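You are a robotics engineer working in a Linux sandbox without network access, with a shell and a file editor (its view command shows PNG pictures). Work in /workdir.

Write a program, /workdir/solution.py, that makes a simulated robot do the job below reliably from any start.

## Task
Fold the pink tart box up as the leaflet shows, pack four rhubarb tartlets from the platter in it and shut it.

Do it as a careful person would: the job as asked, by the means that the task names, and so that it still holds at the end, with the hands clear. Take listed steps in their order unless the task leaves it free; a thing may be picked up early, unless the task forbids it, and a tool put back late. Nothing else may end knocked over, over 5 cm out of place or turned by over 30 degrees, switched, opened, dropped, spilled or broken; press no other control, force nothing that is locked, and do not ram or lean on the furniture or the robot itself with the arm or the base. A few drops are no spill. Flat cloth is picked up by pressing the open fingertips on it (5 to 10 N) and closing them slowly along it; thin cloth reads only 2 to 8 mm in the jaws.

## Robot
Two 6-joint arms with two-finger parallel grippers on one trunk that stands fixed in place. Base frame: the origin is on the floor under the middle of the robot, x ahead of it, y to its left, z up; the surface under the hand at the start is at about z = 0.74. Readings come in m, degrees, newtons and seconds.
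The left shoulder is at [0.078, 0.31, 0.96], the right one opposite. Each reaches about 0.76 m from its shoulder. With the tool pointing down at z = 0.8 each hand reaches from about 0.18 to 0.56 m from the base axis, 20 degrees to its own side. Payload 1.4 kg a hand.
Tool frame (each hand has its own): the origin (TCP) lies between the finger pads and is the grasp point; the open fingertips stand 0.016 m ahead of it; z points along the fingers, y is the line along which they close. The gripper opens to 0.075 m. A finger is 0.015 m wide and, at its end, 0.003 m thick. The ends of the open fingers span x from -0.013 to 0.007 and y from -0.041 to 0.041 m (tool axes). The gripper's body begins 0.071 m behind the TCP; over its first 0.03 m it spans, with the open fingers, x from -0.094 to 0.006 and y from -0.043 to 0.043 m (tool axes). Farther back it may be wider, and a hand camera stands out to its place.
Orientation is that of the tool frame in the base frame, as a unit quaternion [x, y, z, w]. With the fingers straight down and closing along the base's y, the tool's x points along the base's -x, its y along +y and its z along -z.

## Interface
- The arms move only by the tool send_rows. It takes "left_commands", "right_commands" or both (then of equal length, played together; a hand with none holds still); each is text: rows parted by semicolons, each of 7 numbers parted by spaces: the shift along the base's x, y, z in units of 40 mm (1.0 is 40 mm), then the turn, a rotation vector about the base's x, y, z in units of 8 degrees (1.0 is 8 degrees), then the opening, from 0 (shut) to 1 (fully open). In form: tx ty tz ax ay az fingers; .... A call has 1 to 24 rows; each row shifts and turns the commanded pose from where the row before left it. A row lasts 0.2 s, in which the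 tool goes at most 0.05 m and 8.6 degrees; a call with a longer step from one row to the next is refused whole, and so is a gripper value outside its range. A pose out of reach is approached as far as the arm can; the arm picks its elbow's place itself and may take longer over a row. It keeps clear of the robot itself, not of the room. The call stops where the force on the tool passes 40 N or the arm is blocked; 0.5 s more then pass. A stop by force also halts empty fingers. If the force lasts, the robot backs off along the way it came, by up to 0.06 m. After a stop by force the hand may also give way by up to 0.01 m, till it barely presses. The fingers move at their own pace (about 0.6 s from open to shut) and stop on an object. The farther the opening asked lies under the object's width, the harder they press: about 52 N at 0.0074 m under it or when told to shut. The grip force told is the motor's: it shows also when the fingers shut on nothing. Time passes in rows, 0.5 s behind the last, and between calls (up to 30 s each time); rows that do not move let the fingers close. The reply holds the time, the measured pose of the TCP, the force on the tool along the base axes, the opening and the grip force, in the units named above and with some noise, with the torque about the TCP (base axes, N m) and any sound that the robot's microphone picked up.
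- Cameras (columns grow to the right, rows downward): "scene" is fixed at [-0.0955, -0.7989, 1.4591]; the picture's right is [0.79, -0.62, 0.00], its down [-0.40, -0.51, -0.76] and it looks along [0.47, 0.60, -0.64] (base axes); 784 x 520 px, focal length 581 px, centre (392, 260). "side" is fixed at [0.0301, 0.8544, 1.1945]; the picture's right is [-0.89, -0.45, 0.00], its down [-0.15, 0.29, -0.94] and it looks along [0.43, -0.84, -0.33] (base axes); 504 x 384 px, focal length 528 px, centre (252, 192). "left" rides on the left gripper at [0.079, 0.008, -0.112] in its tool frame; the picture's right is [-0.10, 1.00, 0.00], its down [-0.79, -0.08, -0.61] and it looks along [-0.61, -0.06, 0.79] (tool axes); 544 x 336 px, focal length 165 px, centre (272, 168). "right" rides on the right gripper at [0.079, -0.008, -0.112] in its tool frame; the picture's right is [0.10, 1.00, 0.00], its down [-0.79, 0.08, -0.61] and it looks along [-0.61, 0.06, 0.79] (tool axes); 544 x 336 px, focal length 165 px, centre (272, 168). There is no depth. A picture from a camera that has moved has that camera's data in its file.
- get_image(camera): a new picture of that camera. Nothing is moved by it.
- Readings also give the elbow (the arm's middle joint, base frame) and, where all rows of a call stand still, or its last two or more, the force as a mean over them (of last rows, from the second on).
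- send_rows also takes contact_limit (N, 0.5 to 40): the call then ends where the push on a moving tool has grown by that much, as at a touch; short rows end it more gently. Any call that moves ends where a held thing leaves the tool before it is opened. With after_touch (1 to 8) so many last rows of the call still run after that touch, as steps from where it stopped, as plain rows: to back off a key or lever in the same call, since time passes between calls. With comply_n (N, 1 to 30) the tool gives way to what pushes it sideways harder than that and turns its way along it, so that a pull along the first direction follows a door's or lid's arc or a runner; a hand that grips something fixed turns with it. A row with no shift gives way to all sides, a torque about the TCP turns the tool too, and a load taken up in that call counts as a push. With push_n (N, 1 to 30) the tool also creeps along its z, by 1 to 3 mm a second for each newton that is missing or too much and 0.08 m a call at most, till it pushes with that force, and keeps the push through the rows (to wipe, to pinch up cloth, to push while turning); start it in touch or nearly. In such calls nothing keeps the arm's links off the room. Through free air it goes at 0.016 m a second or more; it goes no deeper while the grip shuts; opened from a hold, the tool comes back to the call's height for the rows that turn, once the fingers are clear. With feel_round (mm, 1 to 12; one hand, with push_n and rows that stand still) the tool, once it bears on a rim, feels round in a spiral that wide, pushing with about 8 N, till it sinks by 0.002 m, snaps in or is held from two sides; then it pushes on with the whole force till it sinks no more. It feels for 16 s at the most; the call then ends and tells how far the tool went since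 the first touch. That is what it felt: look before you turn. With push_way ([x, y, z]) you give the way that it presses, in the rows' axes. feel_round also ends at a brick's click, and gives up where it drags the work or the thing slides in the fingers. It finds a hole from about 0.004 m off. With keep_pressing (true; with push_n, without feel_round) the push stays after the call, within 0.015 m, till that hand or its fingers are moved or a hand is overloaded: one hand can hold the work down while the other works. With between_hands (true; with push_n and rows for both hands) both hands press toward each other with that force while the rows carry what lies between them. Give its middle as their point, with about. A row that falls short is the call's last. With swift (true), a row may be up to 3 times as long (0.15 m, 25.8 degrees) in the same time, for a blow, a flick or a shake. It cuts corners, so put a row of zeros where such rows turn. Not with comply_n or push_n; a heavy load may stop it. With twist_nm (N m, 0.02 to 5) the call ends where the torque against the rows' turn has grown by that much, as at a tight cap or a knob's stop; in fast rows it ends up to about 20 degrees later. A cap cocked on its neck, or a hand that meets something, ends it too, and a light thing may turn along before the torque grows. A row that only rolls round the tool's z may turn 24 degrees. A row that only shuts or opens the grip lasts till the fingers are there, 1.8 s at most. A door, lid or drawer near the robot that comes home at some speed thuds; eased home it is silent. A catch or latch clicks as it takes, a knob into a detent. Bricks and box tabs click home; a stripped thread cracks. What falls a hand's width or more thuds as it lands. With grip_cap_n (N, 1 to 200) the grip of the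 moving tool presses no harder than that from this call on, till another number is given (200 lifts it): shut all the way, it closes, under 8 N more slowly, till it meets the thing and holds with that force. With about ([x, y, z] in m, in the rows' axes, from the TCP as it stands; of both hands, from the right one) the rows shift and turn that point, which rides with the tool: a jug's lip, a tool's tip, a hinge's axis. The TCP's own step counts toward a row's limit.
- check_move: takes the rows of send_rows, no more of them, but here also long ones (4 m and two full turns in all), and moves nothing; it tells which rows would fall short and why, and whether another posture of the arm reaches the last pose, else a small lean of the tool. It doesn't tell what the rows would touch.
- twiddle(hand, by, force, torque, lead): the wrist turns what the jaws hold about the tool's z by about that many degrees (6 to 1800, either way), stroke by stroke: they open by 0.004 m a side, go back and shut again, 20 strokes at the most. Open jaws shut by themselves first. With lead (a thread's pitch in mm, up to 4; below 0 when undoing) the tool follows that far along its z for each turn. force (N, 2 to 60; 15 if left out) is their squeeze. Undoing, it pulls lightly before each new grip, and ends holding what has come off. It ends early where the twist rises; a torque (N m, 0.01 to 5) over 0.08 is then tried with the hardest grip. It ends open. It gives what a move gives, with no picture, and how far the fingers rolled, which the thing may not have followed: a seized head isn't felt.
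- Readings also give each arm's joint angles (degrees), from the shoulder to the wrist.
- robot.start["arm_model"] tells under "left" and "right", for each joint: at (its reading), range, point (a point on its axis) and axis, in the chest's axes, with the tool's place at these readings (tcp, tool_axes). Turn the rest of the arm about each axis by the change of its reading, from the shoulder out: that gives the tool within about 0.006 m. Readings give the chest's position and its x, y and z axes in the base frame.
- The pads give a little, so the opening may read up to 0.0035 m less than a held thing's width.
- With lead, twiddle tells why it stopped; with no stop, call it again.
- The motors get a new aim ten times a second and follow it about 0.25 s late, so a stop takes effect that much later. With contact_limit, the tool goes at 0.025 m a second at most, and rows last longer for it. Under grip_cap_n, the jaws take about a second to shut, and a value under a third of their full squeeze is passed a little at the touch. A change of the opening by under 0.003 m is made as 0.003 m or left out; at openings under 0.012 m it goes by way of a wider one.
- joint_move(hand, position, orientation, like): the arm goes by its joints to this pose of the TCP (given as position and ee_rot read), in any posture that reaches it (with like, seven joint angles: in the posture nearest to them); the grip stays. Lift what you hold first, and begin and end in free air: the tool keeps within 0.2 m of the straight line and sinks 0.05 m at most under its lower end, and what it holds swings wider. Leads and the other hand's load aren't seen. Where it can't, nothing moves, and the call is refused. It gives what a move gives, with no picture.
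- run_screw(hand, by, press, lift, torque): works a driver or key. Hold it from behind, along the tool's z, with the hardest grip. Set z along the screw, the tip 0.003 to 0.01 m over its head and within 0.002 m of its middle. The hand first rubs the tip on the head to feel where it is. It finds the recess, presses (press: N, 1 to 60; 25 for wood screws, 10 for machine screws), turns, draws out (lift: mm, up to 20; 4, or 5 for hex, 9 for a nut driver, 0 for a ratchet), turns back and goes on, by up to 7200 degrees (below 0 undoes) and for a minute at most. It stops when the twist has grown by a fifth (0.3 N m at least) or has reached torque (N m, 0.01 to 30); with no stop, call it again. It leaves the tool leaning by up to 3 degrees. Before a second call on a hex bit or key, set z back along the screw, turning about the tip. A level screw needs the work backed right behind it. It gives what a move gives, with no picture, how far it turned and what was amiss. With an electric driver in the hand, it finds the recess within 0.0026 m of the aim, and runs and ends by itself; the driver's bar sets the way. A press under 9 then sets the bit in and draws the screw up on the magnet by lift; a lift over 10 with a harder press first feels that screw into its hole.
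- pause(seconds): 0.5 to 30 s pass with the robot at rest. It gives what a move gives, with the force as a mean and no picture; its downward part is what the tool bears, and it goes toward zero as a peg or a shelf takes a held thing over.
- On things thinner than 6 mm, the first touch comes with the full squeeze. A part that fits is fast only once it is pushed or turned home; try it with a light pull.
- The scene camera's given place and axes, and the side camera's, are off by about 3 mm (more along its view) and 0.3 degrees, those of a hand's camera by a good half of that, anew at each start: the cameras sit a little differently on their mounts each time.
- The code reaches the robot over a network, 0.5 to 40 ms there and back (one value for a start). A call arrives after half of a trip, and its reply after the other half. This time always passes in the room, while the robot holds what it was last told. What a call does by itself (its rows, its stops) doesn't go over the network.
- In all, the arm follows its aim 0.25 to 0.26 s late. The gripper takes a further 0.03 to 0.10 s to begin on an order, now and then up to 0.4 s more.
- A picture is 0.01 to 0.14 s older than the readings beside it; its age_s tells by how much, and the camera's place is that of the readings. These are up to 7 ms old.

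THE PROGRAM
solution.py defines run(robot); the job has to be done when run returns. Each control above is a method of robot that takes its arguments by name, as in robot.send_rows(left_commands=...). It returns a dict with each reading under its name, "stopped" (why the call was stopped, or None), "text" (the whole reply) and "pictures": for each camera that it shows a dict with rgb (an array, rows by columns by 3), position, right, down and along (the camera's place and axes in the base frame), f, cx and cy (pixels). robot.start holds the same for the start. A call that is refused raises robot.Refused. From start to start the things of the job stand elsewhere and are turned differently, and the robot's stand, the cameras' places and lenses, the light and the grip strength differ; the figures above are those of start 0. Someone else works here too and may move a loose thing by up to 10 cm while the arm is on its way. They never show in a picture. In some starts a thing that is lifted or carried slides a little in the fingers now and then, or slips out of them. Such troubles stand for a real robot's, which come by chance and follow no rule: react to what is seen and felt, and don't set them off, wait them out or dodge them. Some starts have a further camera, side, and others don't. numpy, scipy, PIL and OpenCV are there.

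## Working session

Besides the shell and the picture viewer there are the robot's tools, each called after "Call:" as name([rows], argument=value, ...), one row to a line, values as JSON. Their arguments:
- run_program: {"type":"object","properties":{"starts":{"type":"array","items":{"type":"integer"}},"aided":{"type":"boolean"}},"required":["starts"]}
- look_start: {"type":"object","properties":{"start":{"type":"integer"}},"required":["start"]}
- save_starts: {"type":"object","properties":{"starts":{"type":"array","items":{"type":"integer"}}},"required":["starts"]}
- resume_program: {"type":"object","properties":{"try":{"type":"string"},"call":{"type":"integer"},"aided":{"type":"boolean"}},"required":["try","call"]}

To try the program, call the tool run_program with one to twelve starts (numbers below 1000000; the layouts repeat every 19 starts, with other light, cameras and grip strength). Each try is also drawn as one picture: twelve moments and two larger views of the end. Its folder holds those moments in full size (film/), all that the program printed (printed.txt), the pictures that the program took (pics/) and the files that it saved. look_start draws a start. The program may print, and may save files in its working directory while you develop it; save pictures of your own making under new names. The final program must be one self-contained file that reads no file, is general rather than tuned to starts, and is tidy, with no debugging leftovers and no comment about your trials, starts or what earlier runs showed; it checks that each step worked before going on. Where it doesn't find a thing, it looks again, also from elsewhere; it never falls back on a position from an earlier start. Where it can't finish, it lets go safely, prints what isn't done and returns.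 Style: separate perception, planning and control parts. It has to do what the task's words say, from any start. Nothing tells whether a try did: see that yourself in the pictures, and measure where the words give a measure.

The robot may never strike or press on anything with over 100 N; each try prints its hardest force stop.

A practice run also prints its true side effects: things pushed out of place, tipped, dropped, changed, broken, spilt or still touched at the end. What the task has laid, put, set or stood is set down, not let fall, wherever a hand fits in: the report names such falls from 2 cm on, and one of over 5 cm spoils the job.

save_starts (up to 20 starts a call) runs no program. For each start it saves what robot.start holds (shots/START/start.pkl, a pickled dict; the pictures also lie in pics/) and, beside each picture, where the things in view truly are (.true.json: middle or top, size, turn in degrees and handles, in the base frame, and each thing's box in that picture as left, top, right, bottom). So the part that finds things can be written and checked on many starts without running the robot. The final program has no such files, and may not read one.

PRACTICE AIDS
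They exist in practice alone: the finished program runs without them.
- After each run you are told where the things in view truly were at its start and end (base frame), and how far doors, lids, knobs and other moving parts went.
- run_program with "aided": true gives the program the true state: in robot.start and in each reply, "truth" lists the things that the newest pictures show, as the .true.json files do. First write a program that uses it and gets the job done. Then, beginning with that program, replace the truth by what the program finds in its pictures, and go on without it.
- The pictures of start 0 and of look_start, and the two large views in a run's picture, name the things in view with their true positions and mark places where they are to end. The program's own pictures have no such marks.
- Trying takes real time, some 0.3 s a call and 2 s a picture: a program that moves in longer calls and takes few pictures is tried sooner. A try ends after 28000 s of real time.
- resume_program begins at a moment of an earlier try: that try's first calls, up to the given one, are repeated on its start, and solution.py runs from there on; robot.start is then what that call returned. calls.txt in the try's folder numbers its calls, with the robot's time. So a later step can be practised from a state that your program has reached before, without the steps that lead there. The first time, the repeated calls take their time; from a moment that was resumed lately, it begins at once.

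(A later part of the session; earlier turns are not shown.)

Call:
run_program(starts=[32,33,34,35,41,39,40,42,43,44,46,47], aided=true)

```text
start 32: the program ran to its end; ended at 1191 s after 599 calls; force stops 1, the hardest at 40 N; side effects: none; picture: runs/092_start32/film.png
truly, at the start (base frame, m): pink tart box middle [0.372, -0.057, 0.741], turned 167.0 degrees; rhubarb tartlet middle [0.412, 0.361, 0.76], turned -4.0 degrees; pink tart box inside top [0.372, -0.058, 0.743], turned 167.0 degrees; rhubarb tartlet middle [0.417, 0.232, 0.76], turned 33.0 degrees; rhubarb tartlet middle [0.35, 0.29, 0.76], turned 70.0 degrees; rhubarb tartlet middle [0.479, 0.303, 0.76], turned -41.0 degrees; platter middle [0.415, 0.296, 0.744], turned 139.0 degrees; pink tart box right side middle [0.263, -0.032, 0.741], turned to 0.0 degrees (shut 90.0, open 0.0); pink tart box right front ear middle [0.289, 0.083, 0.741], turned to -0.0 degrees (shut 90.0, open 0.0); pink tart box right back ear middle [0.238, -0.145, 0.741], turned to 0.0 degrees (shut 90.0, open 0.0); pink tart box front wall middle [0.398, 0.057, 0.741], turned to -0.0 degrees (shut 90.0, open 0.0); pink tart box back wall middle [0.346, -0.171, 0.741], turned to -0.0 degrees (shut 90.0, open 0.0); pink tart box wall top middle [0.404, 0.085, 0.741], turned to -0.0 degrees (shut 90.0, open 0.0); pink tart box inner wall middle [0.41, 0.112, 0.741], turned to 0.0 degrees (shut 90.0, open 0.0); pink tart box left side middle [0.481, -0.081, 0.741], turned to 0.0 degrees (shut 90.0, open 0.0); pink tart box left front ear middle [0.507, 0.033, 0.741], turned to -0.0 degrees (shut 90.0, open 0.0)
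truly, at the end (base frame, m): pink tart box middle [0.399, -0.131, 0.741], turned -163.0 degrees; pink tart box inside top [0.399, -0.132, 0.743], turned -163.0 degrees; pink tart box right back ear middle [0.369, -0.233, 0.766], turned to 89.5 degrees (shut 90.0, open 0.0); platter middle [0.415, 0.296, 0.744], turned 139.0 degrees; pink tart box back wall middle [0.426, -0.219, 0.767], turned to 87.8 degrees (shut 90.0, open 0.0); pink tart box right lid wing middle [0.321, -0.16, 0.769], turned to 88.2 degrees (shut 90.0, open 0.0); pink tart box right side middle [0.316, -0.157, 0.767], turned to 90.3 degrees (shut 90.0, open 0.0); pink tart box lid middle [0.401, -0.137, 0.788], turned to 94.4 degrees (shut 90.0, open 0.0); gift crate middle [0.495, 0.67, 0.76], turned -90.0 degrees; pink tart box wall top middle [0.372, -0.046, 0.792], turned to 83.0 degrees (shut 90.0, open 0.0); pink tart box left side middle [0.481, -0.105, 0.767], turned to 89.6 degrees (shut 90.0, open 0.0); pink tart box lid flap middle [0.375, -0.054, 0.764], turned to 85.4 degrees (shut 90.0, open 0.0); pink tart box inner wall middle [0.373, -0.05, 0.768], turned to 96.1 degrees (shut 90.0, open 0.0); pink tart box front wall middle [0.371, -0.043, 0.767], turned to 89.5 degrees (shut 90.0, open 0.0)
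truly, parts that move: pink tart box right side turns from 90 (shut) to 0 (open) degrees: 0 at the start, 0 to 131 on the way, 90.3 at the end; pink tart box right front ear turns from 90 (shut) to 0 (open) degrees: -0 at the start, -0.6 to 158.3 on the way, 89.6 at the end; pink tart box right back ear turns from 90 (shut) to 0 (open) degrees: 0 at the start, 0 to 158.3 on the way, 89.5 at the end; pink tart box front wall turns from 90 (shut) to 0 (open) degrees: -0 at the start, -1.9 to 90.7 on the way, 89.5 at the end; pink tart box back wall turns from 90 (shut) to 0 (open) degrees: -0 at the start, -1.8 to 90.5 on the way, 87.8 at the end; pink tart box wall top turns from 90 (shut) to 0 (open) degrees: -0 at the start, -3.3 to 88.1 on the way, 83 at the end; pink tart box inner wall turns from 90 (shut) to 0 (open) degrees: 0 at the start, -0.1 to 137.8 on the way, 96.1 at the end; pink tart box left side turns from 90 (shut) to 0 (open) degrees: 0 at the start, 0 to 132.8 on the way, 89.6 at the end
folding the far panel: the jaws are empty
DONE shut

start 33: the program ran to its end; ended at 1187 s after 594 calls; force stops 0; side effects: none; picture: runs/092_start33/film.png
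truly, at the start (base frame, m): pink tart box middle [0.362, -0.175, 0.741], turned 149.0 degrees; rhubarb tartlet middle [0.434, 0.24, 0.76], turned 11.0 degrees; pink tart box inside top [0.361, -0.176, 0.743], turned 149.0 degrees; rhubarb tartlet middle [0.526, 0.224, 0.76], turned -63.0 degrees; rhubarb tartlet middle [0.511, 0.137, 0.76], turned -100.0 degrees; rhubarb tartlet middle [0.419, 0.153, 0.76], turned -26.0 degrees; pink tart box right side middle [0.266, -0.118, 0.741], turned to 0.0 degrees (shut 90.0, open 0.0); pink tart box right front ear middle [0.326, -0.017, 0.741], turned to -0.0 degrees (shut 90.0, open 0.0); pink tart box front wall middle [0.421, -0.074, 0.741], turned to -0.0 degrees (shut 90.0, open 0.0); pink tart box wall top middle [0.436, -0.05, 0.741], turned to -0.0 degrees (shut 90.0, open 0.0); pink tart box inner wall middle [0.45, -0.026, 0.741], turned to 0.0 degrees (shut 90.0, open 0.0); platter middle [0.472, 0.189, 0.744], turned 80.0 degrees; pink tart box right back ear middle [0.207, -0.218, 0.741], turned to 0.0 degrees (shut 90.0, open 0.0); pink tart box back wall middle [0.303, -0.275, 0.741], turned to -0.0 degrees (shut 90.0, open 0.0); pink tart box left side middle [0.458, -0.232, 0.741], turned to -0.0 degrees (shut 90.0, open 0.0); pink tart box left front ear middle [0.518, -0.131, 0.741], turned to -0.0 degrees (shut 90.0, open 0.0)
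truly, at the end (base frame, m): pink tart box middle [0.376, -0.156, 0.741], turned -167.0 degrees; pink tart box inside top [0.377, -0.158, 0.743], turned -167.0 degrees; pink tart box right back ear middle [0.339, -0.256, 0.767], turned to 89.4 degrees (shut 90.0, open 0.0); pink tart box back wall middle [0.397, -0.247, 0.767], turned to 87.6 degrees (shut 90.0, open 0.0); pink tart box right lid wing middle [0.297, -0.179, 0.769], turned to 88.0 degrees (shut 90.0, open 0.0); pink tart box right side middle [0.292, -0.176, 0.767], turned to 89.7 degrees (shut 90.0, open 0.0); pink tart box lid middle [0.378, -0.163, 0.788], turned to 94.6 degrees (shut 90.0, open 0.0); platter middle [0.472, 0.189, 0.744], turned 80.0 degrees; pink tart box left side middle [0.461, -0.137, 0.767], turned to 89.6 degrees (shut 90.0, open 0.0); pink tart box wall top middle [0.357, -0.07, 0.792], turned to 82.1 degrees (shut 90.0, open 0.0); gift crate middle [0.545, 0.57, 0.76], turned -90.0 degrees; pink tart box lid flap middle [0.359, -0.078, 0.764], turned to 85.2 degrees (shut 90.0, open 0.0); pink tart box inner wall middle [0.358, -0.074, 0.768], turned to 97.0 degrees (shut 90.0, open 0.0); pink tart box front wall middle [0.356, -0.067, 0.767], turned to 89.5 degrees (shut 90.0, open 0.0)
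truly, parts that move: pink tart box right side turns from 90 (shut) to 0 (open) degrees: 0 at the start, 0 to 131.4 on the way, 89.7 at the end; pink tart box right front ear turns from 90 (shut) to 0 (open) degrees: -0 at the start, -0.9 to 159 on the way, 89.6 at the end; pink tart box front wall turns from 90 (shut) to 0 (open) degrees: -0 at the start, -1.6 to 90.7 on the way, 89.5 at the end; pink tart box wall top turns from 90 (shut) to 0 (open) degrees: -0 at the start, -0 to 87.7 on the way, 82.1 at the end; pink tart box inner wall turns from 90 (shut) to 0 (open) degrees: 0 at the start, 0 to 137.2 on the way, 97 at the end; pink tart box right back ear turns from 90 (shut) to 0 (open) degrees: 0 at the start, -1.2 to 158.8 on the way, 89.4 at the end; pink tart box back wall turns from 90 (shut) to 0 (open) degrees: -0 at the start, -1.5 to 90.5 on the way, 87.6 at the end; pink tart box left side turns from 90 (shut) to 0 (open) degrees: -0 at the start, -0 to 131.6 on the way, 89.6 at the end
folding the flap panel: the jaws are empty
folding the flap panel: the jaws are empty
DONE shut

start 34: the program ran to its end; ended at 1192 s after 618 calls; force stops 0; side effects: none; picture: runs/092_start34/film.png
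truly, at the start (base frame, m): pink tart box middle [0.35, -0.138, 0.741], turned 176.0 degrees; rhubarb tartlet middle [0.497, 0.259, 0.76], turned -78.0 degrees; pink tart box inside top [0.35, -0.14, 0.743], turned 176.0 degrees; rhubarb tartlet middle [0.395, 0.18, 0.76], turned 171.0 degrees; rhubarb tartlet middle [0.482, 0.166, 0.76], turned -152.0 degrees; rhubarb tartlet middle [0.41, 0.273, 0.76], turned -115.0 degrees; pink tart box right front ear middle [0.247, -0.014, 0.741], turned to -0.0 degrees (shut 90.0, open 0.0); pink tart box front wall middle [0.358, -0.022, 0.741], turned to -0.0 degrees (shut 90.0, open 0.0); pink tart box right side middle [0.239, -0.131, 0.741], turned to 0.0 degrees (shut 90.0, open 0.0); pink tart box wall top middle [0.36, 0.006, 0.741], turned to -0.0 degrees (shut 90.0, open 0.0); pink tart box inner wall middle [0.362, 0.034, 0.741], turned to 0.0 degrees (shut 90.0, open 0.0); platter middle [0.446, 0.219, 0.744], turned -9.0 degrees; pink tart box left front ear middle [0.47, -0.029, 0.741], turned to -0.0 degrees (shut 90.0, open 0.0); pink tart box right back ear middle [0.231, -0.247, 0.741], turned to 0.0 degrees (shut 90.0, open 0.0); pink tart box left side middle [0.462, -0.146, 0.741], turned to 0.0 degrees (shut 90.0, open 0.0); pink tart box back wall middle [0.342, -0.255, 0.741], turned to -0.0 degrees (shut 90.0, open 0.0)
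truly, at the end (base frame, m): pink tart box middle [0.382, -0.178, 0.741], turned -167.0 degrees; pink tart box inside top [0.382, -0.18, 0.743], turned -167.0 degrees; pink tart box right back ear middle [0.345, -0.277, 0.767], turned to 90.2 degrees (shut 90.0, open 0.0); pink tart box back wall middle [0.403, -0.268, 0.767], turned to 88.1 degrees (shut 90.0, open 0.0); pink tart box right lid wing middle [0.302, -0.201, 0.769], turned to 87.9 degrees (shut 90.0, open 0.0); pink tart box right side middle [0.298, -0.198, 0.767], turned to 89.6 degrees (shut 90.0, open 0.0); pink tart box lid middle [0.384, -0.185, 0.788], turned to 94.1 degrees (shut 90.0, open 0.0); platter middle [0.446, 0.219, 0.744], turned -9.0 degrees; pink tart box wall top middle [0.362, -0.092, 0.792], turned to 86.1 degrees (shut 90.0, open 0.0); pink tart box left side middle [0.466, -0.158, 0.767], turned to 89.6 degrees (shut 90.0, open 0.0); pink tart box lid flap middle [0.364, -0.1, 0.764], turned to 85.7 degrees (shut 90.0, open 0.0); pink tart box inner wall middle [0.363, -0.096, 0.767], turned to 93.1 degrees (shut 90.0, open 0.0); pink tart box front wall middle [0.361, -0.089, 0.767], turned to 89.4 degrees (shut 90.0, open 0.0); gift crate middle [0.545, 0.62, 0.76], turned -90.0 degrees
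truly, parts that move: pink tart box right front ear turns from 90 (shut) to 0 (open) degrees: -0 at the start, -0.1 to 159.1 on the way, 89.6 at the end; pink tart box front wall turns from 90 (shut) to 0 (open) degrees: -0 at the start, -2.9 to 90.7 on the way, 89.4 at the end; pink tart box right side turns from 90 (shut) to 0 (open) degrees: 0 at the start, 0 to 130.3 on the way, 89.6 at the end; pink tart box wall top turns from 90 (shut) to 0 (open) degrees: -0 at the start, -0.8 to 89.1 on the way, 86.1 at the end; pink tart box inner wall turns from 90 (shut) to 0 (open) degrees: 0 at the start, -0.1 to 139.7 on the way, 93.1 at the end; pink tart box left front ear turns from 90 (shut) to 0 (open) degrees: -0 at the start, -2.2 to 127.7 on the way, 89.6 at the end; pink tart box right back ear turns from 90 (shut) to 0 (open) degrees: 0 at the start, 0 to 158.8 on the way, 90.2 at the end; pink tart box left side turns from 90 (shut) to 0 (open) degrees: 0 at the start, 0 to 136.1 on the way, 89.6 at the end
folding the far panel: the jaws are empty
folding the near wing panel: the jaws are empty
packing tartlet 2: the tartlet is not in the jaws
DONE shut

start 35: the program ran to its end; ended at 1073 s after 556 calls; force stops 1, the hardest at 40 N; side effects: none; picture: runs/092_start35/film.png
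truly, at the start (base frame, m): pink tart box middle [0.365, -0.046, 0.741], turned -169.0 degrees; rhubarb tartlet middle [0.386, 0.233, 0.76], turned -79.0 degrees; pink tart box inside top [0.365, -0.047, 0.743], turned -169.0 degrees; rhubarb tartlet middle [0.37, 0.319, 0.76], turned -42.0 degrees; rhubarb tartlet middle [0.294, 0.215, 0.76], turned -5.0 degrees; rhubarb tartlet middle [0.278, 0.302, 0.76], turned 32.0 degrees; pink tart box right front ear middle [0.233, 0.049, 0.741], turned to -0.0 degrees (shut 90.0, open 0.0); pink tart box front wall middle [0.343, 0.069, 0.741], turned to -0.0 degrees (shut 90.0, open 0.0); platter middle [0.332, 0.267, 0.744], turned 101.0 degrees; pink tart box wall top middle [0.338, 0.097, 0.741], turned to -0.0 degrees (shut 90.0, open 0.0); pink tart box inner wall middle [0.333, 0.125, 0.741], turned to 0.0 degrees (shut 90.0, open 0.0); pink tart box right side middle [0.255, -0.066, 0.741], turned to 0.0 degrees (shut 90.0, open 0.0); pink tart box left front ear middle [0.453, 0.09, 0.741], turned to -0.0 degrees (shut 90.0, open 0.0); pink tart box left side middle [0.474, -0.025, 0.741], turned to 0.0 degrees (shut 90.0, open 0.0); pink tart box right back ear middle [0.276, -0.18, 0.741], turned to 0.0 degrees (shut 90.0, open 0.0); pink tart box back wall middle [0.386, -0.16, 0.741], turned to -0.0 degrees (shut 90.0, open 0.0)
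truly, at the end (base frame, m): pink tart box middle [0.4, -0.098, 0.741], turned -167.0 degrees; pink tart box inside top [0.4, -0.1, 0.743], turned -167.0 degrees; platter middle [0.332, 0.267, 0.744], turned 101.0 degrees; pink tart box right back ear middle [0.363, -0.198, 0.767], turned to 90.0 degrees (shut 90.0, open 0.0); pink tart box back wall middle [0.421, -0.188, 0.767], turned to 87.9 degrees (shut 90.0, open 0.0); pink tart box right lid wing middle [0.32, -0.121, 0.769], turned to 87.9 degrees (shut 90.0, open 0.0); pink tart box right side middle [0.316, -0.118, 0.767], turned to 89.5 degrees (shut 90.0, open 0.0); pink tart box lid middle [0.402, -0.105, 0.789], turned to 93.9 degrees (shut 90.0, open 0.0); pink tart box left lid wing middle [0.481, -0.083, 0.769], turned to 87.9 degrees (shut 90.0, open 0.0); pink tart box left side middle [0.484, -0.078, 0.767], turned to 89.5 degrees (shut 90.0, open 0.0); pink tart box wall top middle [0.38, -0.012, 0.792], turned to 83.9 degrees (shut 90.0, open 0.0); gift crate middle [0.545, 0.67, 0.76], turned -90.0 degrees; pink tart box lid flap middle [0.382, -0.02, 0.766], turned to 85.9 degrees (shut 90.0, open 0.0)
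truly, parts that move: pink tart box right front ear turns from 90 (shut) to 0 (open) degrees: -0 at the start, -1.6 to 155.2 on the way, 90.1 at the end; pink tart box front wall turns from 90 (shut) to 0 (open) degrees: -0 at the start, -2.6 to 90.6 on the way, 89.5 at the end; pink tart box wall top turns from 90 (shut) to 0 (open) degrees: -0 at the start, -0.1 to 88.6 on the way, 83.9 at the end; pink tart box inner wall turns from 90 (shut) to 0 (open) degrees: 0 at the start, -1.3 to 127.8 on the way, 95.2 at the end; pink tart box right side turns from 90 (shut) to 0 (open) degrees: 0 at the start, 0 to 135.6 on the way, 89.5 at the end; pink tart box left front ear turns from 90 (shut) to 0 (open) degrees: -0 at the start, -0.8 to 130.1 on the way, 89.6 at the end; pink tart box left side turns from 90 (shut) to 0 (open) degrees: 0 at the start, 0 to 131.3 on the way, 89.5 at the end; pink tart box right back ear turns from 90 (shut) to 0 (open) degrees: 0 at the start, -1.6 to 158.5 on the way, 90 at the end
folding the near panel: the jaws are empty
DONE shut

start 41: the program ran to its end; ended at 1166 s after 633 calls; force stops 0; side effects: none; picture: runs/092_start41/film.png
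truly, at the start (base frame, m): pink tart box middle [0.438, -0.09, 0.741], turned 162.0 degrees; rhubarb tartlet middle [0.54, 0.21, 0.76], turned 65.0 degrees; pink tart box inside top [0.438, -0.092, 0.743], turned 162.0 degrees; rhubarb tartlet middle [0.668, 0.212, 0.76], turned -46.0 degrees; rhubarb tartlet middle [0.6, 0.147, 0.76], turned 28.0 degrees; rhubarb tartlet middle [0.608, 0.275, 0.76], turned -9.0 degrees; pink tart box right side middle [0.332, -0.056, 0.741], turned to -0.0 degrees (shut 90.0, open 0.0); pink tart box right back ear middle [0.297, -0.167, 0.741], turned to 0.0 degrees (shut 90.0, open 0.0); pink tart box right front ear middle [0.368, 0.056, 0.741], turned to -0.0 degrees (shut 90.0, open 0.0); pink tart box back wall middle [0.403, -0.201, 0.741], turned to -0.0 degrees (shut 90.0, open 0.0); pink tart box front wall middle [0.474, 0.021, 0.741], turned to -0.0 degrees (shut 90.0, open 0.0); pink tart box wall top middle [0.483, 0.048, 0.741], turned to -0.0 degrees (shut 90.0, open 0.0); pink tart box right lid wing middle [0.271, -0.28, 0.741], turned to 0.0 degrees (shut 90.0, open 0.0); pink tart box inner wall middle [0.491, 0.075, 0.741], turned to -0.0 degrees (shut 90.0, open 0.0); pink tart box lid middle [0.369, -0.308, 0.741], turned to -0.0 degrees (shut 90.0, open 0.0); platter middle [0.604, 0.211, 0.744], turned 134.0 degrees
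truly, at the end (base frame, m): pink tart box middle [0.388, -0.147, 0.741], turned -169.0 degrees; pink tart box inside top [0.388, -0.149, 0.743], turned -169.0 degrees; pink tart box back wall middle [0.406, -0.238, 0.767], turned to 87.6 degrees (shut 90.0, open 0.0); pink tart box right lid wing middle [0.308, -0.168, 0.769], turned to 88.1 degrees (shut 90.0, open 0.0); pink tart box right side middle [0.303, -0.164, 0.767], turned to 90.9 degrees (shut 90.0, open 0.0); pink tart box lid middle [0.389, -0.154, 0.788], turned to 94.6 degrees (shut 90.0, open 0.0); pink tart box left side middle [0.473, -0.131, 0.767], turned to 89.6 degrees (shut 90.0, open 0.0); pink tart box wall top middle [0.371, -0.06, 0.792], turned to 82.3 degrees (shut 90.0, open 0.0); pink tart box lid flap middle [0.373, -0.069, 0.764], turned to 85.2 degrees (shut 90.0, open 0.0); pink tart box inner wall middle [0.372, -0.064, 0.768], turned to 96.8 degrees (shut 90.0, open 0.0); pink tart box front wall middle [0.37, -0.057, 0.767], turned to 89.5 degrees (shut 90.0, open 0.0); platter middle [0.604, 0.211, 0.744], turned 134.0 degrees
truly, parts that move: pink tart box right side turns from 90 (shut) to 0 (open) degrees: -0 at the start, -0 to 134 on the way, 90.9 at the end; pink tart box right back ear turns from 90 (shut) to 0 (open) degrees: 0 at the start, 0 to 159.2 on the way, 89.5 at the end; pink tart box right front ear turns from 90 (shut) to 0 (open) degrees: -0 at the start, -0.4 to 151.5 on the way, 89.6 at the end; pink tart box back wall turns from 90 (shut) to 0 (open) degrees: -0 at the start, -1.6 to 90.5 on the way, 87.6 at the end; pink tart box front wall turns from 90 (shut) to 0 (open) degrees: -0 at the start, -1.8 to 90.7 on the way, 89.5 at the end; pink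 tart box wall top turns from 90 (shut) to 0 (open) degrees: -0 at the start, -0.8 to 87.7 on the way, 82.3 at the end; pink tart box right lid wing turns from 90 (shut) to 0 (open) degrees: 0 at the start, 0 to 148.9 on the way, 88.1 at the end; pink tart box inner wall turns from 90 (shut) to 0 (open) degrees: -0 at the start, -0.5 to 134.9 on the way, 96.8 at the end
folding the near wing panel: the jaws are empty
folding the far wing panel: the jaws are empty
packing tartlet 2: the tartlet is not in the jaws
DONE shut

start 39: the program ran to its end; ended at 1147 s after 591 calls; force stops 0; side effects: none; picture: runs/092_start39/film.png
truly, at the start (base frame, m): pink tart box middle [0.315, -0.185, 0.741], turned -179.0 degrees; rhubarb tartlet middle [0.262, 0.155, 0.76], turned 71.0 degrees; pink tart box inside top [0.315, -0.186, 0.743], turned -179.0 degrees; rhubarb tartlet middle [0.323, 0.227, 0.76], turned -3.0 degrees; rhubarb tartlet middle [0.39, 0.171, 0.76], turned -40.0 degrees; rhubarb tartlet middle [0.329, 0.099, 0.76], turned 34.0 degrees; platter middle [0.326, 0.163, 0.744], turned 140.0 degrees; pink tart box front wall middle [0.313, -0.068, 0.741], turned to -0.0 degrees (shut 90.0, open 0.0); pink tart box wall top middle [0.312, -0.04, 0.741], turned to -0.0 degrees (shut 90.0, open 0.0); pink tart box right side middle [0.204, -0.187, 0.741], turned to 0.0 degrees (shut 90.0, open 0.0); pink tart box right front ear middle [0.201, -0.07, 0.741], turned to -0.0 degrees (shut 90.0, open 0.0); pink tart box inner wall middle [0.311, -0.012, 0.741], turned to 0.0 degrees (shut 90.0, open 0.0); pink tart box left side middle [0.427, -0.182, 0.741], turned to 0.0 degrees (shut 90.0, open 0.0); pink tart box left front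 ear middle [0.424, -0.065, 0.741], turned to -0.0 degrees (shut 90.0, open 0.0); pink tart box back wall middle [0.318, -0.301, 0.741], turned to -0.0 degrees (shut 90.0, open 0.0); pink tart box right back ear middle [0.207, -0.304, 0.741], turned to 0.0 degrees (shut 90.0, open 0.0)
truly, at the end (base frame, m): pink tart box middle [0.314, -0.193, 0.741], turned -170.0 degrees; pink tart box inside top [0.315, -0.194, 0.743], turned -170.0 degrees; pink tart box right back ear middle [0.272, -0.29, 0.767], turned to 90.1 degrees (shut 90.0, open 0.0); pink tart box back wall middle [0.33, -0.284, 0.767], turned to 88.0 degrees (shut 90.0, open 0.0); pink tart box lid middle [0.316, -0.199, 0.788], turned to 94.2 degrees (shut 90.0, open 0.0); pink tart box right lid wing middle [0.234, -0.211, 0.769], turned to 87.9 degrees (shut 90.0, open 0.0); pink tart box right side middle [0.229, -0.208, 0.767], turned to 89.6 degrees (shut 90.0, open 0.0); pink tart box left side middle [0.4, -0.178, 0.767], turned to 89.6 degrees (shut 90.0, open 0.0); platter middle [0.326, 0.163, 0.744], turned 140.0 degrees; pink tart box wall top middle [0.299, -0.105, 0.792], turned to 85.9 degrees (shut 90.0, open 0.0); gift crate middle [0.495, 0.57, 0.76], turned -90.0 degrees; pink tart box lid flap middle [0.301, -0.114, 0.764], turned to 85.6 degrees (shut 90.0, open 0.0); pink tart box inner wall middle [0.3, -0.109, 0.767], turned to 93.2 degrees (shut 90.0, open 0.0); pink tart box front wall middle [0.299, -0.102, 0.767], turned to 89.4 degrees (shut 90.0, open 0.0)
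truly, parts that move: pink tart box front wall turns from 90 (shut) to 0 (open) degrees: -0 at the start, -2.1 to 91.3 on the way, 89.4 at the end; pink tart box wall top turns from 90 (shut) to 0 (open) degrees: -0 at the start, -0.7 to 88.3 on the way, 85.9 at the end; pink tart box right side turns from 90 (shut) to 0 (open) degrees: 0 at the start, 0 to 134.5 on the way, 89.6 at the end; pink tart box right front ear turns from 90 (shut) to 0 (open) degrees: -0 at the start, -1.3 to 158.4 on the way, 89.6 at the end; pink tart box inner wall turns from 90 (shut) to 0 (open) degrees: 0 at the start, 0 to 136.1 on the way, 93.2 at the end; pink tart box left side turns from 90 (shut) to 0 (open) degrees: 0 at the start, 0 to 131.4 on the way, 89.6 at the end; pink tart box left front ear turns from 90 (shut) to 0 (open) degrees: -0 at the start, -0 to 144.3 on the way, 89.6 at the end; pink tart box back wall turns from 90 (shut) to 0 (open) degrees: -0 at the start, -1.8 to 90.5 on the way, 88 at the end
locking the front wall: the inner wall has not gone down
DONE shut

start 40: the program ran to its end; ended at 1186 s after 599 calls; force stops 1, the hardest at 40 N; side effects: none; picture: runs/092_start40/film.png
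truly, at the start (base frame, m): pink tart box middle [0.346, -0.143, 0.741], turned 167.0 degrees; rhubarb tartlet middle [0.348, 0.15, 0.76], turned -87.0 degrees; pink tart box inside top [0.345, -0.145, 0.743], turned 167.0 degrees; rhubarb tartlet middle [0.344, 0.238, 0.76], turned -50.0 degrees; rhubarb tartlet middle [0.254, 0.146, 0.76], turned -13.0 degrees; rhubarb tartlet middle [0.25, 0.234, 0.76], turned 24.0 degrees; pink tart box front wall middle [0.371, -0.029, 0.741], turned to -0.0 degrees (shut 90.0, open 0.0); pink tart box right side middle [0.237, -0.119, 0.741], turned to 0.0 degrees (shut 90.0, open 0.0); pink tart box wall top middle [0.377, -0.001, 0.741], turned to -0.0 degrees (shut 90.0, open 0.0); pink tart box right front ear middle [0.263, -0.004, 0.741], turned to -0.0 degrees (shut 90.0, open 0.0); pink tart box inner wall middle [0.384, 0.026, 0.741], turned to 0.0 degrees (shut 90.0, open 0.0); platter middle [0.299, 0.192, 0.744], turned 93.0 degrees; pink tart box left side middle [0.455, -0.167, 0.741], turned to 0.0 degrees (shut 90.0, open 0.0); pink tart box left front ear middle [0.48, -0.052, 0.741], turned to -0.0 degrees (shut 90.0, open 0.0); pink tart box back wall middle [0.32, -0.257, 0.741], turned to -0.0 degrees (shut 90.0, open 0.0); pink tart box right back ear middle [0.212, -0.232, 0.741], turned to 0.0 degrees (shut 90.0, open 0.0)
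truly, at the end (base frame, m): pink tart box middle [0.412, -0.166, 0.741], turned -161.0 degrees; pink tart box inside top [0.413, -0.168, 0.743], turned -161.0 degrees; pink tart box right back ear middle [0.386, -0.269, 0.767], turned to 89.5 degrees (shut 90.0, open 0.0); pink tart box right lid wing middle [0.336, -0.197, 0.769], turned to 90.0 degrees (shut 90.0, open 0.0); pink tart box right side middle [0.33, -0.194, 0.767], turned to 89.9 degrees (shut 90.0, open 0.0); pink tart box back wall middle [0.442, -0.254, 0.767], turned to 87.6 degrees (shut 90.0, open 0.0); platter middle [0.299, 0.192, 0.744], turned 93.0 degrees; pink tart box lid middle [0.414, -0.173, 0.788], turned to 94.6 degrees (shut 90.0, open 0.0); gift crate middle [0.495, 0.62, 0.76], turned -90.0 degrees; pink tart box wall top middle [0.383, -0.082, 0.792], turned to 83.4 degrees (shut 90.0, open 0.0); pink tart box lid flap middle [0.386, -0.09, 0.764], turned to 85.2 degrees (shut 90.0, open 0.0); pink tart box inner wall middle [0.385, -0.086, 0.768], turned to 95.7 degrees (shut 90.0, open 0.0); pink tart box front wall middle [0.382, -0.079, 0.767], turned to 89.5 degrees (shut 90.0, open 0.0); pink tart box left side middle [0.494, -0.138, 0.767], turned to 89.6 degrees (shut 90.0, open 0.0)
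truly, parts that move: pink tart box front wall turns from 90 (shut) to 0 (open) degrees: -0 at the start, -5.8 to 90.7 on the way, 89.5 at the end; pink tart box right side turns from 90 (shut) to 0 (open) degrees: 0 at the start, 0 to 134.4 on the way, 89.9 at the end; pink tart box wall top turns from 90 (shut) to 0 (open) degrees: -0 at the start, -0 to 88 on the way, 83.4 at the end; pink tart box right front ear turns from 90 (shut) to 0 (open) degrees: -0 at the start, -1.3 to 148.4 on the way, 89.6 at the end; pink tart box inner wall turns from 90 (shut) to 0 (open) degrees: 0 at the start, 0 to 137.9 on the way, 95.7 at the end; pink tart box left side turns from 90 (shut) to 0 (open) degrees: 0 at the start, 0 to 134.1 on the way, 89.6 at the end; pink tart box left front ear turns from 90 (shut) to 0 (open) degrees: -0 at the start, -0.1 to 157 on the way, 89.6 at the end; pink tart box back wall turns from 90 (shut) to 0 (open) degrees: -0 at the start, -1.5 to 90.5 on the way, 87.6 at the end
folding the flap panel: the jaws are empty
folding the flap panel: the jaws are empty
DONE shut

start 42: the program ran to its end; ended at 1120 s after 586 calls; force stops 2, the hardest at 40 N; side effects: none; picture: runs/092_start42/film.png
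truly, at the start (base frame, m): pink tart box middle [0.436, -0.277, 0.741], turned 174.0 degrees; rhubarb tartlet middle [0.429, 0.124, 0.76], turned 63.0 degrees; pink tart box inside top [0.435, -0.279, 0.743], turned 174.0 degrees; rhubarb tartlet middle [0.499, 0.186, 0.76], turned -11.0 degrees; rhubarb tartlet middle [0.557, 0.121, 0.76], turned -48.0 degrees; rhubarb tartlet middle [0.487, 0.058, 0.76], turned 26.0 degrees; pink tart box right front ear middle [0.337, -0.149, 0.741], turned to -0.0 degrees (shut 90.0, open 0.0); pink tart box right side middle [0.325, -0.266, 0.741], turned to 0.0 degrees (shut 90.0, open 0.0); pink tart box front wall middle [0.448, -0.161, 0.741], turned to -0.0 degrees (shut 90.0, open 0.0); pink tart box wall top middle [0.451, -0.133, 0.741], turned to -0.0 degrees (shut 90.0, open 0.0); gift crate middle [0.545, 0.52, 0.76], turned -90.0 degrees; pink tart box inner wall middle [0.454, -0.105, 0.741], turned to 0.0 degrees (shut 90.0, open 0.0); pink tart box right back ear middle [0.313, -0.381, 0.741], turned to 0.0 degrees (shut 90.0, open 0.0); pink tart box left front ear middle [0.559, -0.172, 0.741], turned to -0.0 degrees (shut 90.0, open 0.0); pink tart box back wall middle [0.423, -0.393, 0.741], turned to -0.0 degrees (shut 90.0, open 0.0); pink tart box left side middle [0.547, -0.289, 0.741], turned to 0.0 degrees (shut 90.0, open 0.0)
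truly, at the end (base frame, m): pink tart box middle [0.355, -0.144, 0.741], turned -170.0 degrees; pink tart box inside top [0.356, -0.145, 0.743], turned -170.0 degrees; pink tart box right back ear middle [0.313, -0.241, 0.767], turned to 89.6 degrees (shut 90.0, open 0.0); pink tart box back wall middle [0.371, -0.235, 0.767], turned to 87.6 degrees (shut 90.0, open 0.0); pink tart box right lid wing middle [0.275, -0.162, 0.769], turned to 88.7 degrees (shut 90.0, open 0.0); pink tart box right side middle [0.27, -0.158, 0.767], turned to 89.6 degrees (shut 90.0, open 0.0); pink tart box lid middle [0.357, -0.151, 0.788], turned to 94.6 degrees (shut 90.0, open 0.0); gift crate middle [0.545, 0.52, 0.76], turned -90.0 degrees; pink tart box left side middle [0.441, -0.129, 0.767], turned to 89.6 degrees (shut 90.0, open 0.0); pink tart box wall top middle [0.34, -0.056, 0.792], turned to 84.7 degrees (shut 90.0, open 0.0); pink tart box lid flap middle [0.342, -0.065, 0.764], turned to 85.2 degrees (shut 90.0, open 0.0); pink tart box inner wall middle [0.341, -0.06, 0.767], turned to 94.4 degrees (shut 90.0, open 0.0); pink tart box front wall middle [0.34, -0.053, 0.767], turned to 89.4 degrees (shut 90.0, open 0.0); platter middle [0.493, 0.122, 0.744], turned 132.0 degrees
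truly, parts that move: pink tart box right front ear turns from 90 (shut) to 0 (open) degrees: -0 at the start, -0.3 to 155.5 on the way, 89.6 at the end; pink tart box right side turns from 90 (shut) to 0 (open) degrees: 0 at the start, 0 to 133.2 on the way, 89.6 at the end; pink tart box front wall turns from 90 (shut) to 0 (open) degrees: -0 at the start, -2.4 to 90.7 on the way, 89.4 at the end; pink tart box wall top turns from 90 (shut) to 0 (open) degrees: -0 at the start, -0.8 to 88 on the way, 84.7 at the end; pink tart box inner wall turns from 90 (shut) to 0 (open) degrees: 0 at the start, 0 to 139 on the way, 94.4 at the end; pink tart box right back ear turns from 90 (shut) to 0 (open) degrees: 0 at the start, 0 to 158.9 on the way, 89.6 at the end; pink tart box left front ear turns from 90 (shut) to 0 (open) degrees: -0 at the start, -0 to 157.5 on the way, 89.6 at the end; pink tart box back wall turns from 90 (shut) to 0 (open) degrees: -0 at the start, -1.5 to 90.6 on the way, 87.6 at the end
folding the near panel: the squeeze was stopped
DONE shut

start 43: the program ran to its end; ended at 1167 s after 592 calls; force stops 1, the hardest at 40 N; side effects: none; picture: runs/092_start43/film.png
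truly, at the start (base frame, m): pink tart box middle [0.291, -0.227, 0.741], turned 149.0 degrees; rhubarb tartlet middle [0.31, 0.145, 0.76], turned -41.0 degrees; pink tart box inside top [0.291, -0.229, 0.743], turned 149.0 degrees; rhubarb tartlet middle [0.232, 0.104, 0.76], turned -78.0 degrees; rhubarb tartlet middle [0.354, 0.062, 0.76], turned -115.0 degrees; rhubarb tartlet middle [0.276, 0.021, 0.76], turned -152.0 degrees; platter middle [0.293, 0.083, 0.744], turned 28.0 degrees; pink tart box front wall middle [0.352, -0.127, 0.741], turned to -0.0 degrees (shut 90.0, open 0.0); pink tart box right front ear middle [0.257, -0.069, 0.741], turned to 0.0 degrees (shut 90.0, open 0.0); pink tart box right side middle [0.196, -0.169, 0.741], turned to 0.0 degrees (shut 90.0, open 0.0); pink tart box inner wall middle [0.382, -0.079, 0.741], turned to -0.0 degrees (shut 90.0, open 0.0); pink tart box wall top middle [0.367, -0.103, 0.741], turned to -0.0 degrees (shut 90.0, open 0.0); pink tart box left side middle [0.387, -0.285, 0.741], turned to -0.0 degrees (shut 90.0, open 0.0); pink tart box left front ear middle [0.448, -0.185, 0.741], turned to -0.0 degrees (shut 90.0, open 0.0); pink tart box back wall middle [0.231, -0.327, 0.741], turned to -0.0 degrees (shut 90.0, open 0.0); pink tart box right back ear middle [0.136, -0.268, 0.741], turned to 0.0 degrees (shut 90.0, open 0.0)
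truly, at the end (base frame, m): pink tart box inside top [0.387, -0.207, 0.743], turned -170.0 degrees; pink tart box right back ear middle [0.345, -0.303, 0.767], turned to 89.6 degrees (shut 90.0, open 0.0); pink tart box back wall middle [0.404, -0.296, 0.767], turned to 87.6 degrees (shut 90.0, open 0.0); pink tart box right lid wing middle [0.306, -0.225, 0.769], turned to 87.9 degrees (shut 90.0, open 0.0); pink tart box right side middle [0.301, -0.221, 0.767], turned to 89.5 degrees (shut 90.0, open 0.0); pink tart box lid middle [0.388, -0.212, 0.789], turned to 94.1 degrees (shut 90.0, open 0.0); gift crate middle [0.495, 0.47, 0.76], turned -90.0 degrees; pink tart box left lid wing middle [0.468, -0.195, 0.769], turned to 90.5 degrees (shut 90.0, open 0.0); pink tart box wall top middle [0.371, -0.118, 0.792], turned to 82.9 degrees (shut 90.0, open 0.0); pink tart box left side middle [0.472, -0.189, 0.767], turned to 89.5 degrees (shut 90.0, open 0.0); pink tart box lid flap middle [0.372, -0.126, 0.766], turned to 85.6 degrees (shut 90.0, open 0.0); pink tart box inner wall middle [0.371, -0.122, 0.768], turned to 96.2 degrees (shut 90.0, open 0.0); pink tart box front wall middle [0.37, -0.115, 0.767], turned to 89.5 degrees (shut 90.0, open 0.0); platter middle [0.288, 0.094, 0.744], turned 25.0 degrees; box leaflet middle [0.653, -0.222, 0.873], turned -96.0 degrees
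truly, parts that move: pink tart box front wall turns from 90 (shut) to 0 (open) degrees: -0 at the start, -2 to 90.7 on the way, 89.5 at the end; pink tart box right front ear turns from 90 (shut) to 0 (open) degrees: 0 at the start, -0.9 to 157.5 on the way, 89.6 at the end; pink tart box right side turns from 90 (shut) to 0 (open) degrees: 0 at the start, 0 to 130.2 on the way, 89.5 at the end; pink tart box inner wall turns from 90 (shut) to 0 (open) degrees: -0 at the start, -0 to 135.4 on the way, 96.2 at the end; pink tart box wall top turns from 90 (shut) to 0 (open) degrees: -0 at the start, -0.9 to 87.8 on the way, 82.9 at the end; pink tart box left side turns from 90 (shut) to 0 (open) degrees: -0 at the start, -0 to 134.3 on the way, 89.5 at the end; pink tart box left front ear turns from 90 (shut) to 0 (open) degrees: -0 at the start, -0.2 to 157.6 on the way, 89.6 at the end; pink tart box back wall turns from 90 (shut) to 0 (open) degrees: -0 at the start, -1.6 to 90.5 on the way, 87.6 at the end
folding the near panel: the squeeze was stopped
DONE shut

start 44: the program ran to its end; ended at 1097 s after 574 calls; force stops 0; side effects: none; picture: runs/092_start44/film.png
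truly, at the start (base frame, m): pink tart box middle [0.452, -0.155, 0.741], turned -160.0 degrees; rhubarb tartlet middle [0.546, 0.123, 0.76], turned 154.0 degrees; pink tart box inside top [0.452, -0.156, 0.743], turned -160.0 degrees; rhubarb tartlet middle [0.545, 0.252, 0.76], turned 43.0 degrees; rhubarb tartlet middle [0.481, 0.191, 0.76], turned 80.0 degrees; rhubarb tartlet middle [0.61, 0.183, 0.76], turned 117.0 degrees; pink tart box right front ear middle [0.306, -0.084, 0.741], turned to -0.0 degrees (shut 90.0, open 0.0); pink tart box front wall middle [0.411, -0.045, 0.741], turned to -0.0 degrees (shut 90.0, open 0.0); pink tart box wall top middle [0.401, -0.019, 0.741], turned to -0.0 degrees (shut 90.0, open 0.0); pink tart box inner wall middle [0.391, 0.007, 0.741], turned to 0.0 degrees (shut 90.0, open 0.0); pink tart box right side middle [0.347, -0.194, 0.741], turned to 0.0 degrees (shut 90.0, open 0.0); platter middle [0.546, 0.187, 0.744], turned -137.0 degrees; pink tart box left front ear middle [0.515, -0.006, 0.741], turned to -0.0 degrees (shut 90.0, open 0.0); pink tart box right back ear middle [0.388, -0.303, 0.741], turned to 0.0 degrees (shut 90.0, open 0.0); pink tart box left side middle [0.556, -0.116, 0.741], turned to 0.0 degrees (shut 90.0, open 0.0); pink tart box back wall middle [0.493, -0.264, 0.741], turned to -0.0 degrees (shut 90.0, open 0.0)
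truly, at the end (base frame, m): pink tart box middle [0.342, -0.175, 0.741], turned -169.0 degrees; pink tart box inside top [0.343, -0.177, 0.743], turned -169.0 degrees; pink tart box right back ear middle [0.302, -0.273, 0.767], turned to 89.7 degrees (shut 90.0, open 0.0); pink tart box back wall middle [0.361, -0.266, 0.767], turned to 87.6 degrees (shut 90.0, open 0.0); pink tart box right lid wing middle [0.262, -0.196, 0.769], turned to 87.9 degrees (shut 90.0, open 0.0); pink tart box lid middle [0.344, -0.182, 0.788], turned to 94.5 degrees (shut 90.0, open 0.0); pink tart box right side middle [0.257, -0.192, 0.767], turned to 89.6 degrees (shut 90.0, open 0.0); pink tart box left side middle [0.427, -0.158, 0.767], turned to 89.6 degrees (shut 90.0, open 0.0); pink tart box wall top middle [0.325, -0.088, 0.792], turned to 82.0 degrees (shut 90.0, open 0.0); pink tart box lid flap middle [0.326, -0.096, 0.764], turned to 85.2 degrees (shut 90.0, open 0.0); pink tart box inner wall middle [0.326, -0.092, 0.768], turned to 97.1 degrees (shut 90.0, open 0.0); pink tart box front wall middle [0.324, -0.085, 0.767], turned to 89.5 degrees (shut 90.0, open 0.0); platter middle [0.546, 0.187, 0.744], turned -137.0 degrees; gift crate middle [0.595, 0.57, 0.76], turned -90.0 degrees
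truly, parts that move: pink tart box right front ear turns from 90 (shut) to 0 (open) degrees: -0 at the start, -0.3 to 158.6 on the way, 89.6 at the end; pink tart box front wall turns from 90 (shut) to 0 (open) degrees: -0 at the start, -1 to 90.7 on the way, 89.5 at the end; pink tart box wall top turns from 90 (shut) to 0 (open) degrees: -0 at the start, -0.9 to 86.8 on the way, 82 at the end; pink tart box inner wall turns from 90 (shut) to 0 (open) degrees: 0 at the start, 0 to 139 on the way, 97.1 at the end; pink tart box right side turns from 90 (shut) to 0 (open) degrees: 0 at the start, 0 to 133.2 on the way, 89.6 at the end; pink tart box left front ear turns from 90 (shut) to 0 (open) degrees: -0 at the start, -0.1 to 157.7 on the way, 89.6 at the end; pink tart box right back ear turns from 90 (shut) to 0 (open) degrees: 0 at the start, -0.6 to 158.2 on the way, 89.7 at the end; pink tart box left side turns from 90 (shut) to 0 (open) degrees: 0 at the start, 0 to 130 on the way, 89.6 at the end
folding the near panel: the jaws are empty
folding the near panel: the jaws are empty
folding the inner panel: the jaws are empty
DONE shut

start 46: the program ran to its end; ended at 1157 s after 606 calls; force stops 1, the hardest at 43 N; side effects: none; picture: runs/092_start46/film.png
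truly, at the start (base frame, m): pink tart box middle [0.461, -0.28, 0.741], turned -174.0 degrees; rhubarb tartlet middle [0.473, 0.181, 0.76], turned 69.0 degrees; pink tart box inside top [0.461, -0.281, 0.743], turned -174.0 degrees; rhubarb tartlet middle [0.528, 0.065, 0.76], turned 180.0 degrees; rhubarb tartlet middle [0.56, 0.147, 0.76], turned 143.0 degrees; rhubarb tartlet middle [0.441, 0.099, 0.76], turned 106.0 degrees; pink tart box right front ear middle [0.338, -0.175, 0.741], turned to -0.0 degrees (shut 90.0, open 0.0); pink tart box inner wall middle [0.443, -0.108, 0.741], turned to -0.0 degrees (shut 90.0, open 0.0); pink tart box wall top middle [0.446, -0.135, 0.741], turned to -0.0 degrees (shut 90.0, open 0.0); pink tart box front wall middle [0.449, -0.164, 0.741], turned to -0.0 degrees (shut 90.0, open 0.0); pink tart box right side middle [0.35, -0.291, 0.741], turned to 0.0 degrees (shut 90.0, open 0.0); gift crate middle [0.545, 0.52, 0.76], turned -90.0 degrees; pink tart box left front ear middle [0.56, -0.151, 0.741], turned to -0.0 degrees (shut 90.0, open 0.0); pink tart box right back ear middle [0.362, -0.407, 0.741], turned to 0.0 degrees (shut 90.0, open 0.0); pink tart box left side middle [0.572, -0.268, 0.741], turned to 0.0 degrees (shut 90.0, open 0.0); platter middle [0.501, 0.123, 0.744], turned -111.0 degrees
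truly, at the end (base frame, m): pink tart box middle [0.335, -0.181, 0.741], turned -177.0 degrees; pink tart box inside top [0.335, -0.183, 0.743], turned -177.0 degrees; pink tart box right back ear middle [0.281, -0.272, 0.767], turned to 89.6 degrees (shut 90.0, open 0.0); pink tart box back wall middle [0.34, -0.273, 0.767], turned to 87.6 degrees (shut 90.0, open 0.0); pink tart box lid middle [0.336, -0.188, 0.788], turned to 94.5 degrees (shut 90.0, open 0.0); pink tart box right lid wing middle [0.253, -0.19, 0.769], turned to 89.5 degrees (shut 90.0, open 0.0); pink tart box right side middle [0.249, -0.186, 0.767], turned to 89.6 degrees (shut 90.0, open 0.0); pink tart box left lid wing middle [0.418, -0.181, 0.769], turned to 89.2 degrees (shut 90.0, open 0.0); pink tart box left side middle [0.422, -0.176, 0.767], turned to 89.6 degrees (shut 90.0, open 0.0); pink tart box wall top middle [0.33, -0.093, 0.792], turned to 85.7 degrees (shut 90.0, open 0.0); pink tart box lid flap middle [0.331, -0.101, 0.764], turned to 85.2 degrees (shut 90.0, open 0.0); pink tart box inner wall middle [0.33, -0.096, 0.767], turned to 93.5 degrees (shut 90.0, open 0.0); gift crate middle [0.545, 0.52, 0.76], turned -90.0 degrees; pink tart box front wall middle [0.33, -0.089, 0.767], turned to 89.4 degrees (shut 90.0, open 0.0); platter middle [0.501, 0.123, 0.744], turned -111.0 degrees
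truly, parts that move: pink tart box right front ear turns from 90 (shut) to 0 (open) degrees: -0 at the start, -0.9 to 154 on the way, 89.6 at the end; pink tart box inner wall turns from 90 (shut) to 0 (open) degrees: -0 at the start, -0 to 135.3 on the way, 93.5 at the end; pink tart box wall top turns from 90 (shut) to 0 (open) degrees: -0 at the start, -1.4 to 88.4 on the way, 85.7 at the end; pink tart box front wall turns from 90 (shut) to 0 (open) degrees: -0 at the start, -4.4 to 90.6 on the way, 89.4 at the end; pink tart box right side turns from 90 (shut) to 0 (open) degrees: 0 at the start, 0 to 134.3 on the way, 89.6 at the end; pink tart box left front ear turns from 90 (shut) to 0 (open) degrees: -0 at the start, -0 to 158.9 on the way, 89.6 at the end; pink tart box right back ear turns from 90 (shut) to 0 (open) degrees: 0 at the start, -0.6 to 157.4 on the way, 89.6 at the end; pink tart box left side turns from 90 (shut) to 0 (open) degrees: 0 at the start, 0 to 132.5 on the way, 89.6 at the end
folding the near panel: the squeeze was stopped
folding the near panel: the jaws are empty
DONE shut

start 47: the program ran to its end; ended at 1299 s after 668 calls; force stops 0; side effects: none; picture: runs/092_start47/film.png
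truly, at the start (base frame, m): pink tart box middle [0.39, -0.201, 0.741], turned 143.0 degrees; rhubarb tartlet middle [0.347, 0.259, 0.76], turned 65.0 degrees; pink tart box inside top [0.389, -0.202, 0.743], turned 143.0 degrees; rhubarb tartlet middle [0.31, 0.179, 0.76], turned 102.0 degrees; rhubarb tartlet middle [0.396, 0.139, 0.76], turned 176.0 degrees; rhubarb tartlet middle [0.432, 0.219, 0.76], turned 139.0 degrees; platter middle [0.371, 0.199, 0.744], turned -115.0 degrees; pink tart box right side middle [0.3, -0.134, 0.741], turned to 0.0 degrees (shut 90.0, open 0.0); pink tart box right front ear middle [0.37, -0.04, 0.741], turned to -0.0 degrees (shut 90.0, open 0.0); pink tart box right back ear middle [0.231, -0.228, 0.741], turned to 0.0 degrees (shut 90.0, open 0.0); pink tart box front wall middle [0.459, -0.107, 0.741], turned to -0.0 degrees (shut 90.0, open 0.0); pink tart box wall top middle [0.476, -0.084, 0.741], turned to -0.0 degrees (shut 90.0, open 0.0); pink tart box inner wall middle [0.493, -0.062, 0.741], turned to 0.0 degrees (shut 90.0, open 0.0); pink tart box back wall middle [0.32, -0.295, 0.741], turned to -0.0 degrees (shut 90.0, open 0.0); pink tart box right lid wing middle [0.17, -0.326, 0.741], turned to 0.0 degrees (shut 90.0, open 0.0); pink tart box left side middle [0.479, -0.267, 0.741], turned to 0.0 degrees (shut 90.0, open 0.0)
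truly, at the end (base frame, m): pink tart box middle [0.469, -0.102, 0.741], turned -137.0 degrees; rhubarb tartlet middle [0.52, -0.098, 0.755], turned 163.0 degrees; pink tart box inside top [0.47, -0.104, 0.743], turned -137.0 degrees; rhubarb tartlet middle [0.46, -0.15, 0.755], turned -160.0 degrees; rhubarb tartlet middle [0.462, -0.048, 0.755], turned 89.0 degrees; rhubarb tartlet middle [0.42, -0.094, 0.755], turned 125.0 degrees; pink tart box right lid wing middle [0.51, -0.272, 0.864], turned to 80.7 degrees (shut 90.0, open 0.0); platter middle [0.371, 0.199, 0.744], turned -115.0 degrees; pink tart box right side middle [0.406, -0.161, 0.767], turned to 91.1 degrees (shut 90.0, open 0.0); gift crate middle [0.495, 0.57, 0.76], turned -90.0 degrees; pink tart box right back ear middle [0.486, -0.206, 0.766], turned to 90.9 degrees (shut 90.0, open 0.0); pink tart box lid flap middle [0.603, -0.247, 0.947], turned to 58.4 degrees (shut 90.0, open 0.0); pink tart box lid middle [0.583, -0.226, 0.852], turned to 19.4 degrees (shut 90.0, open 0.0); pink tart box back wall middle [0.543, -0.183, 0.759], turned to 43.0 degrees (shut 90.0, open 0.0); pink tart box wall top middle [0.408, -0.037, 0.792], turned to 84.2 degrees (shut 90.0, open 0.0); pink tart box inner wall middle [0.411, -0.04, 0.768], turned to 94.9 degrees (shut 90.0, open 0.0)
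truly, parts that move: pink tart box right side turns from 90 (shut) to 0 (open) degrees: 0 at the start, 0 to 131.2 on the way, 91.1 at the end; pink tart box right front ear turns from 90 (shut) to 0 (open) degrees: -0 at the start, -1 to 158.5 on the way, 89.6 at the end; pink tart box right back ear turns from 90 (shut) to 0 (open) degrees: 0 at the start, -1.1 to 158.2 on the way, 90.9 at the end; pink tart box front wall turns from 90 (shut) to 0 (open) degrees: -0 at the start, -1.1 to 90.7 on the way, 89.5 at the end; pink tart box wall top turns from 90 (shut) to 0 (open) degrees: -0 at the start, -0.2 to 88.5 on the way, 84.2 at the end; pink tart box inner wall turns from 90 (shut) to 0 (open) degrees: 0 at the start, 0 to 135.6 on the way, 94.9 at the end; pink tart box back wall turns from 90 (shut) to 0 (open) degrees: -0 at the start, -1.6 to 90.6 on the way, 43 at the end; pink tart box right lid wing turns from 90 (shut) to 0 (open) degrees: 0 at the start, 0 to 149.3 on the way, 80.7 at the end
shutting the lid: something is in the way of the lid
shutting the lid: something is in the way of the lid
shutting the lid: something is in the way of the lid
shutting the lid: something is in the way of the lid
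shutting the lid: something is in the way of the lid
shutting the lid: something is in the way of the lid
shutting the lid: something is in the way of the lid
shutting the lid: something is in the way of the lid
UNFINISHED shutting the lid
```

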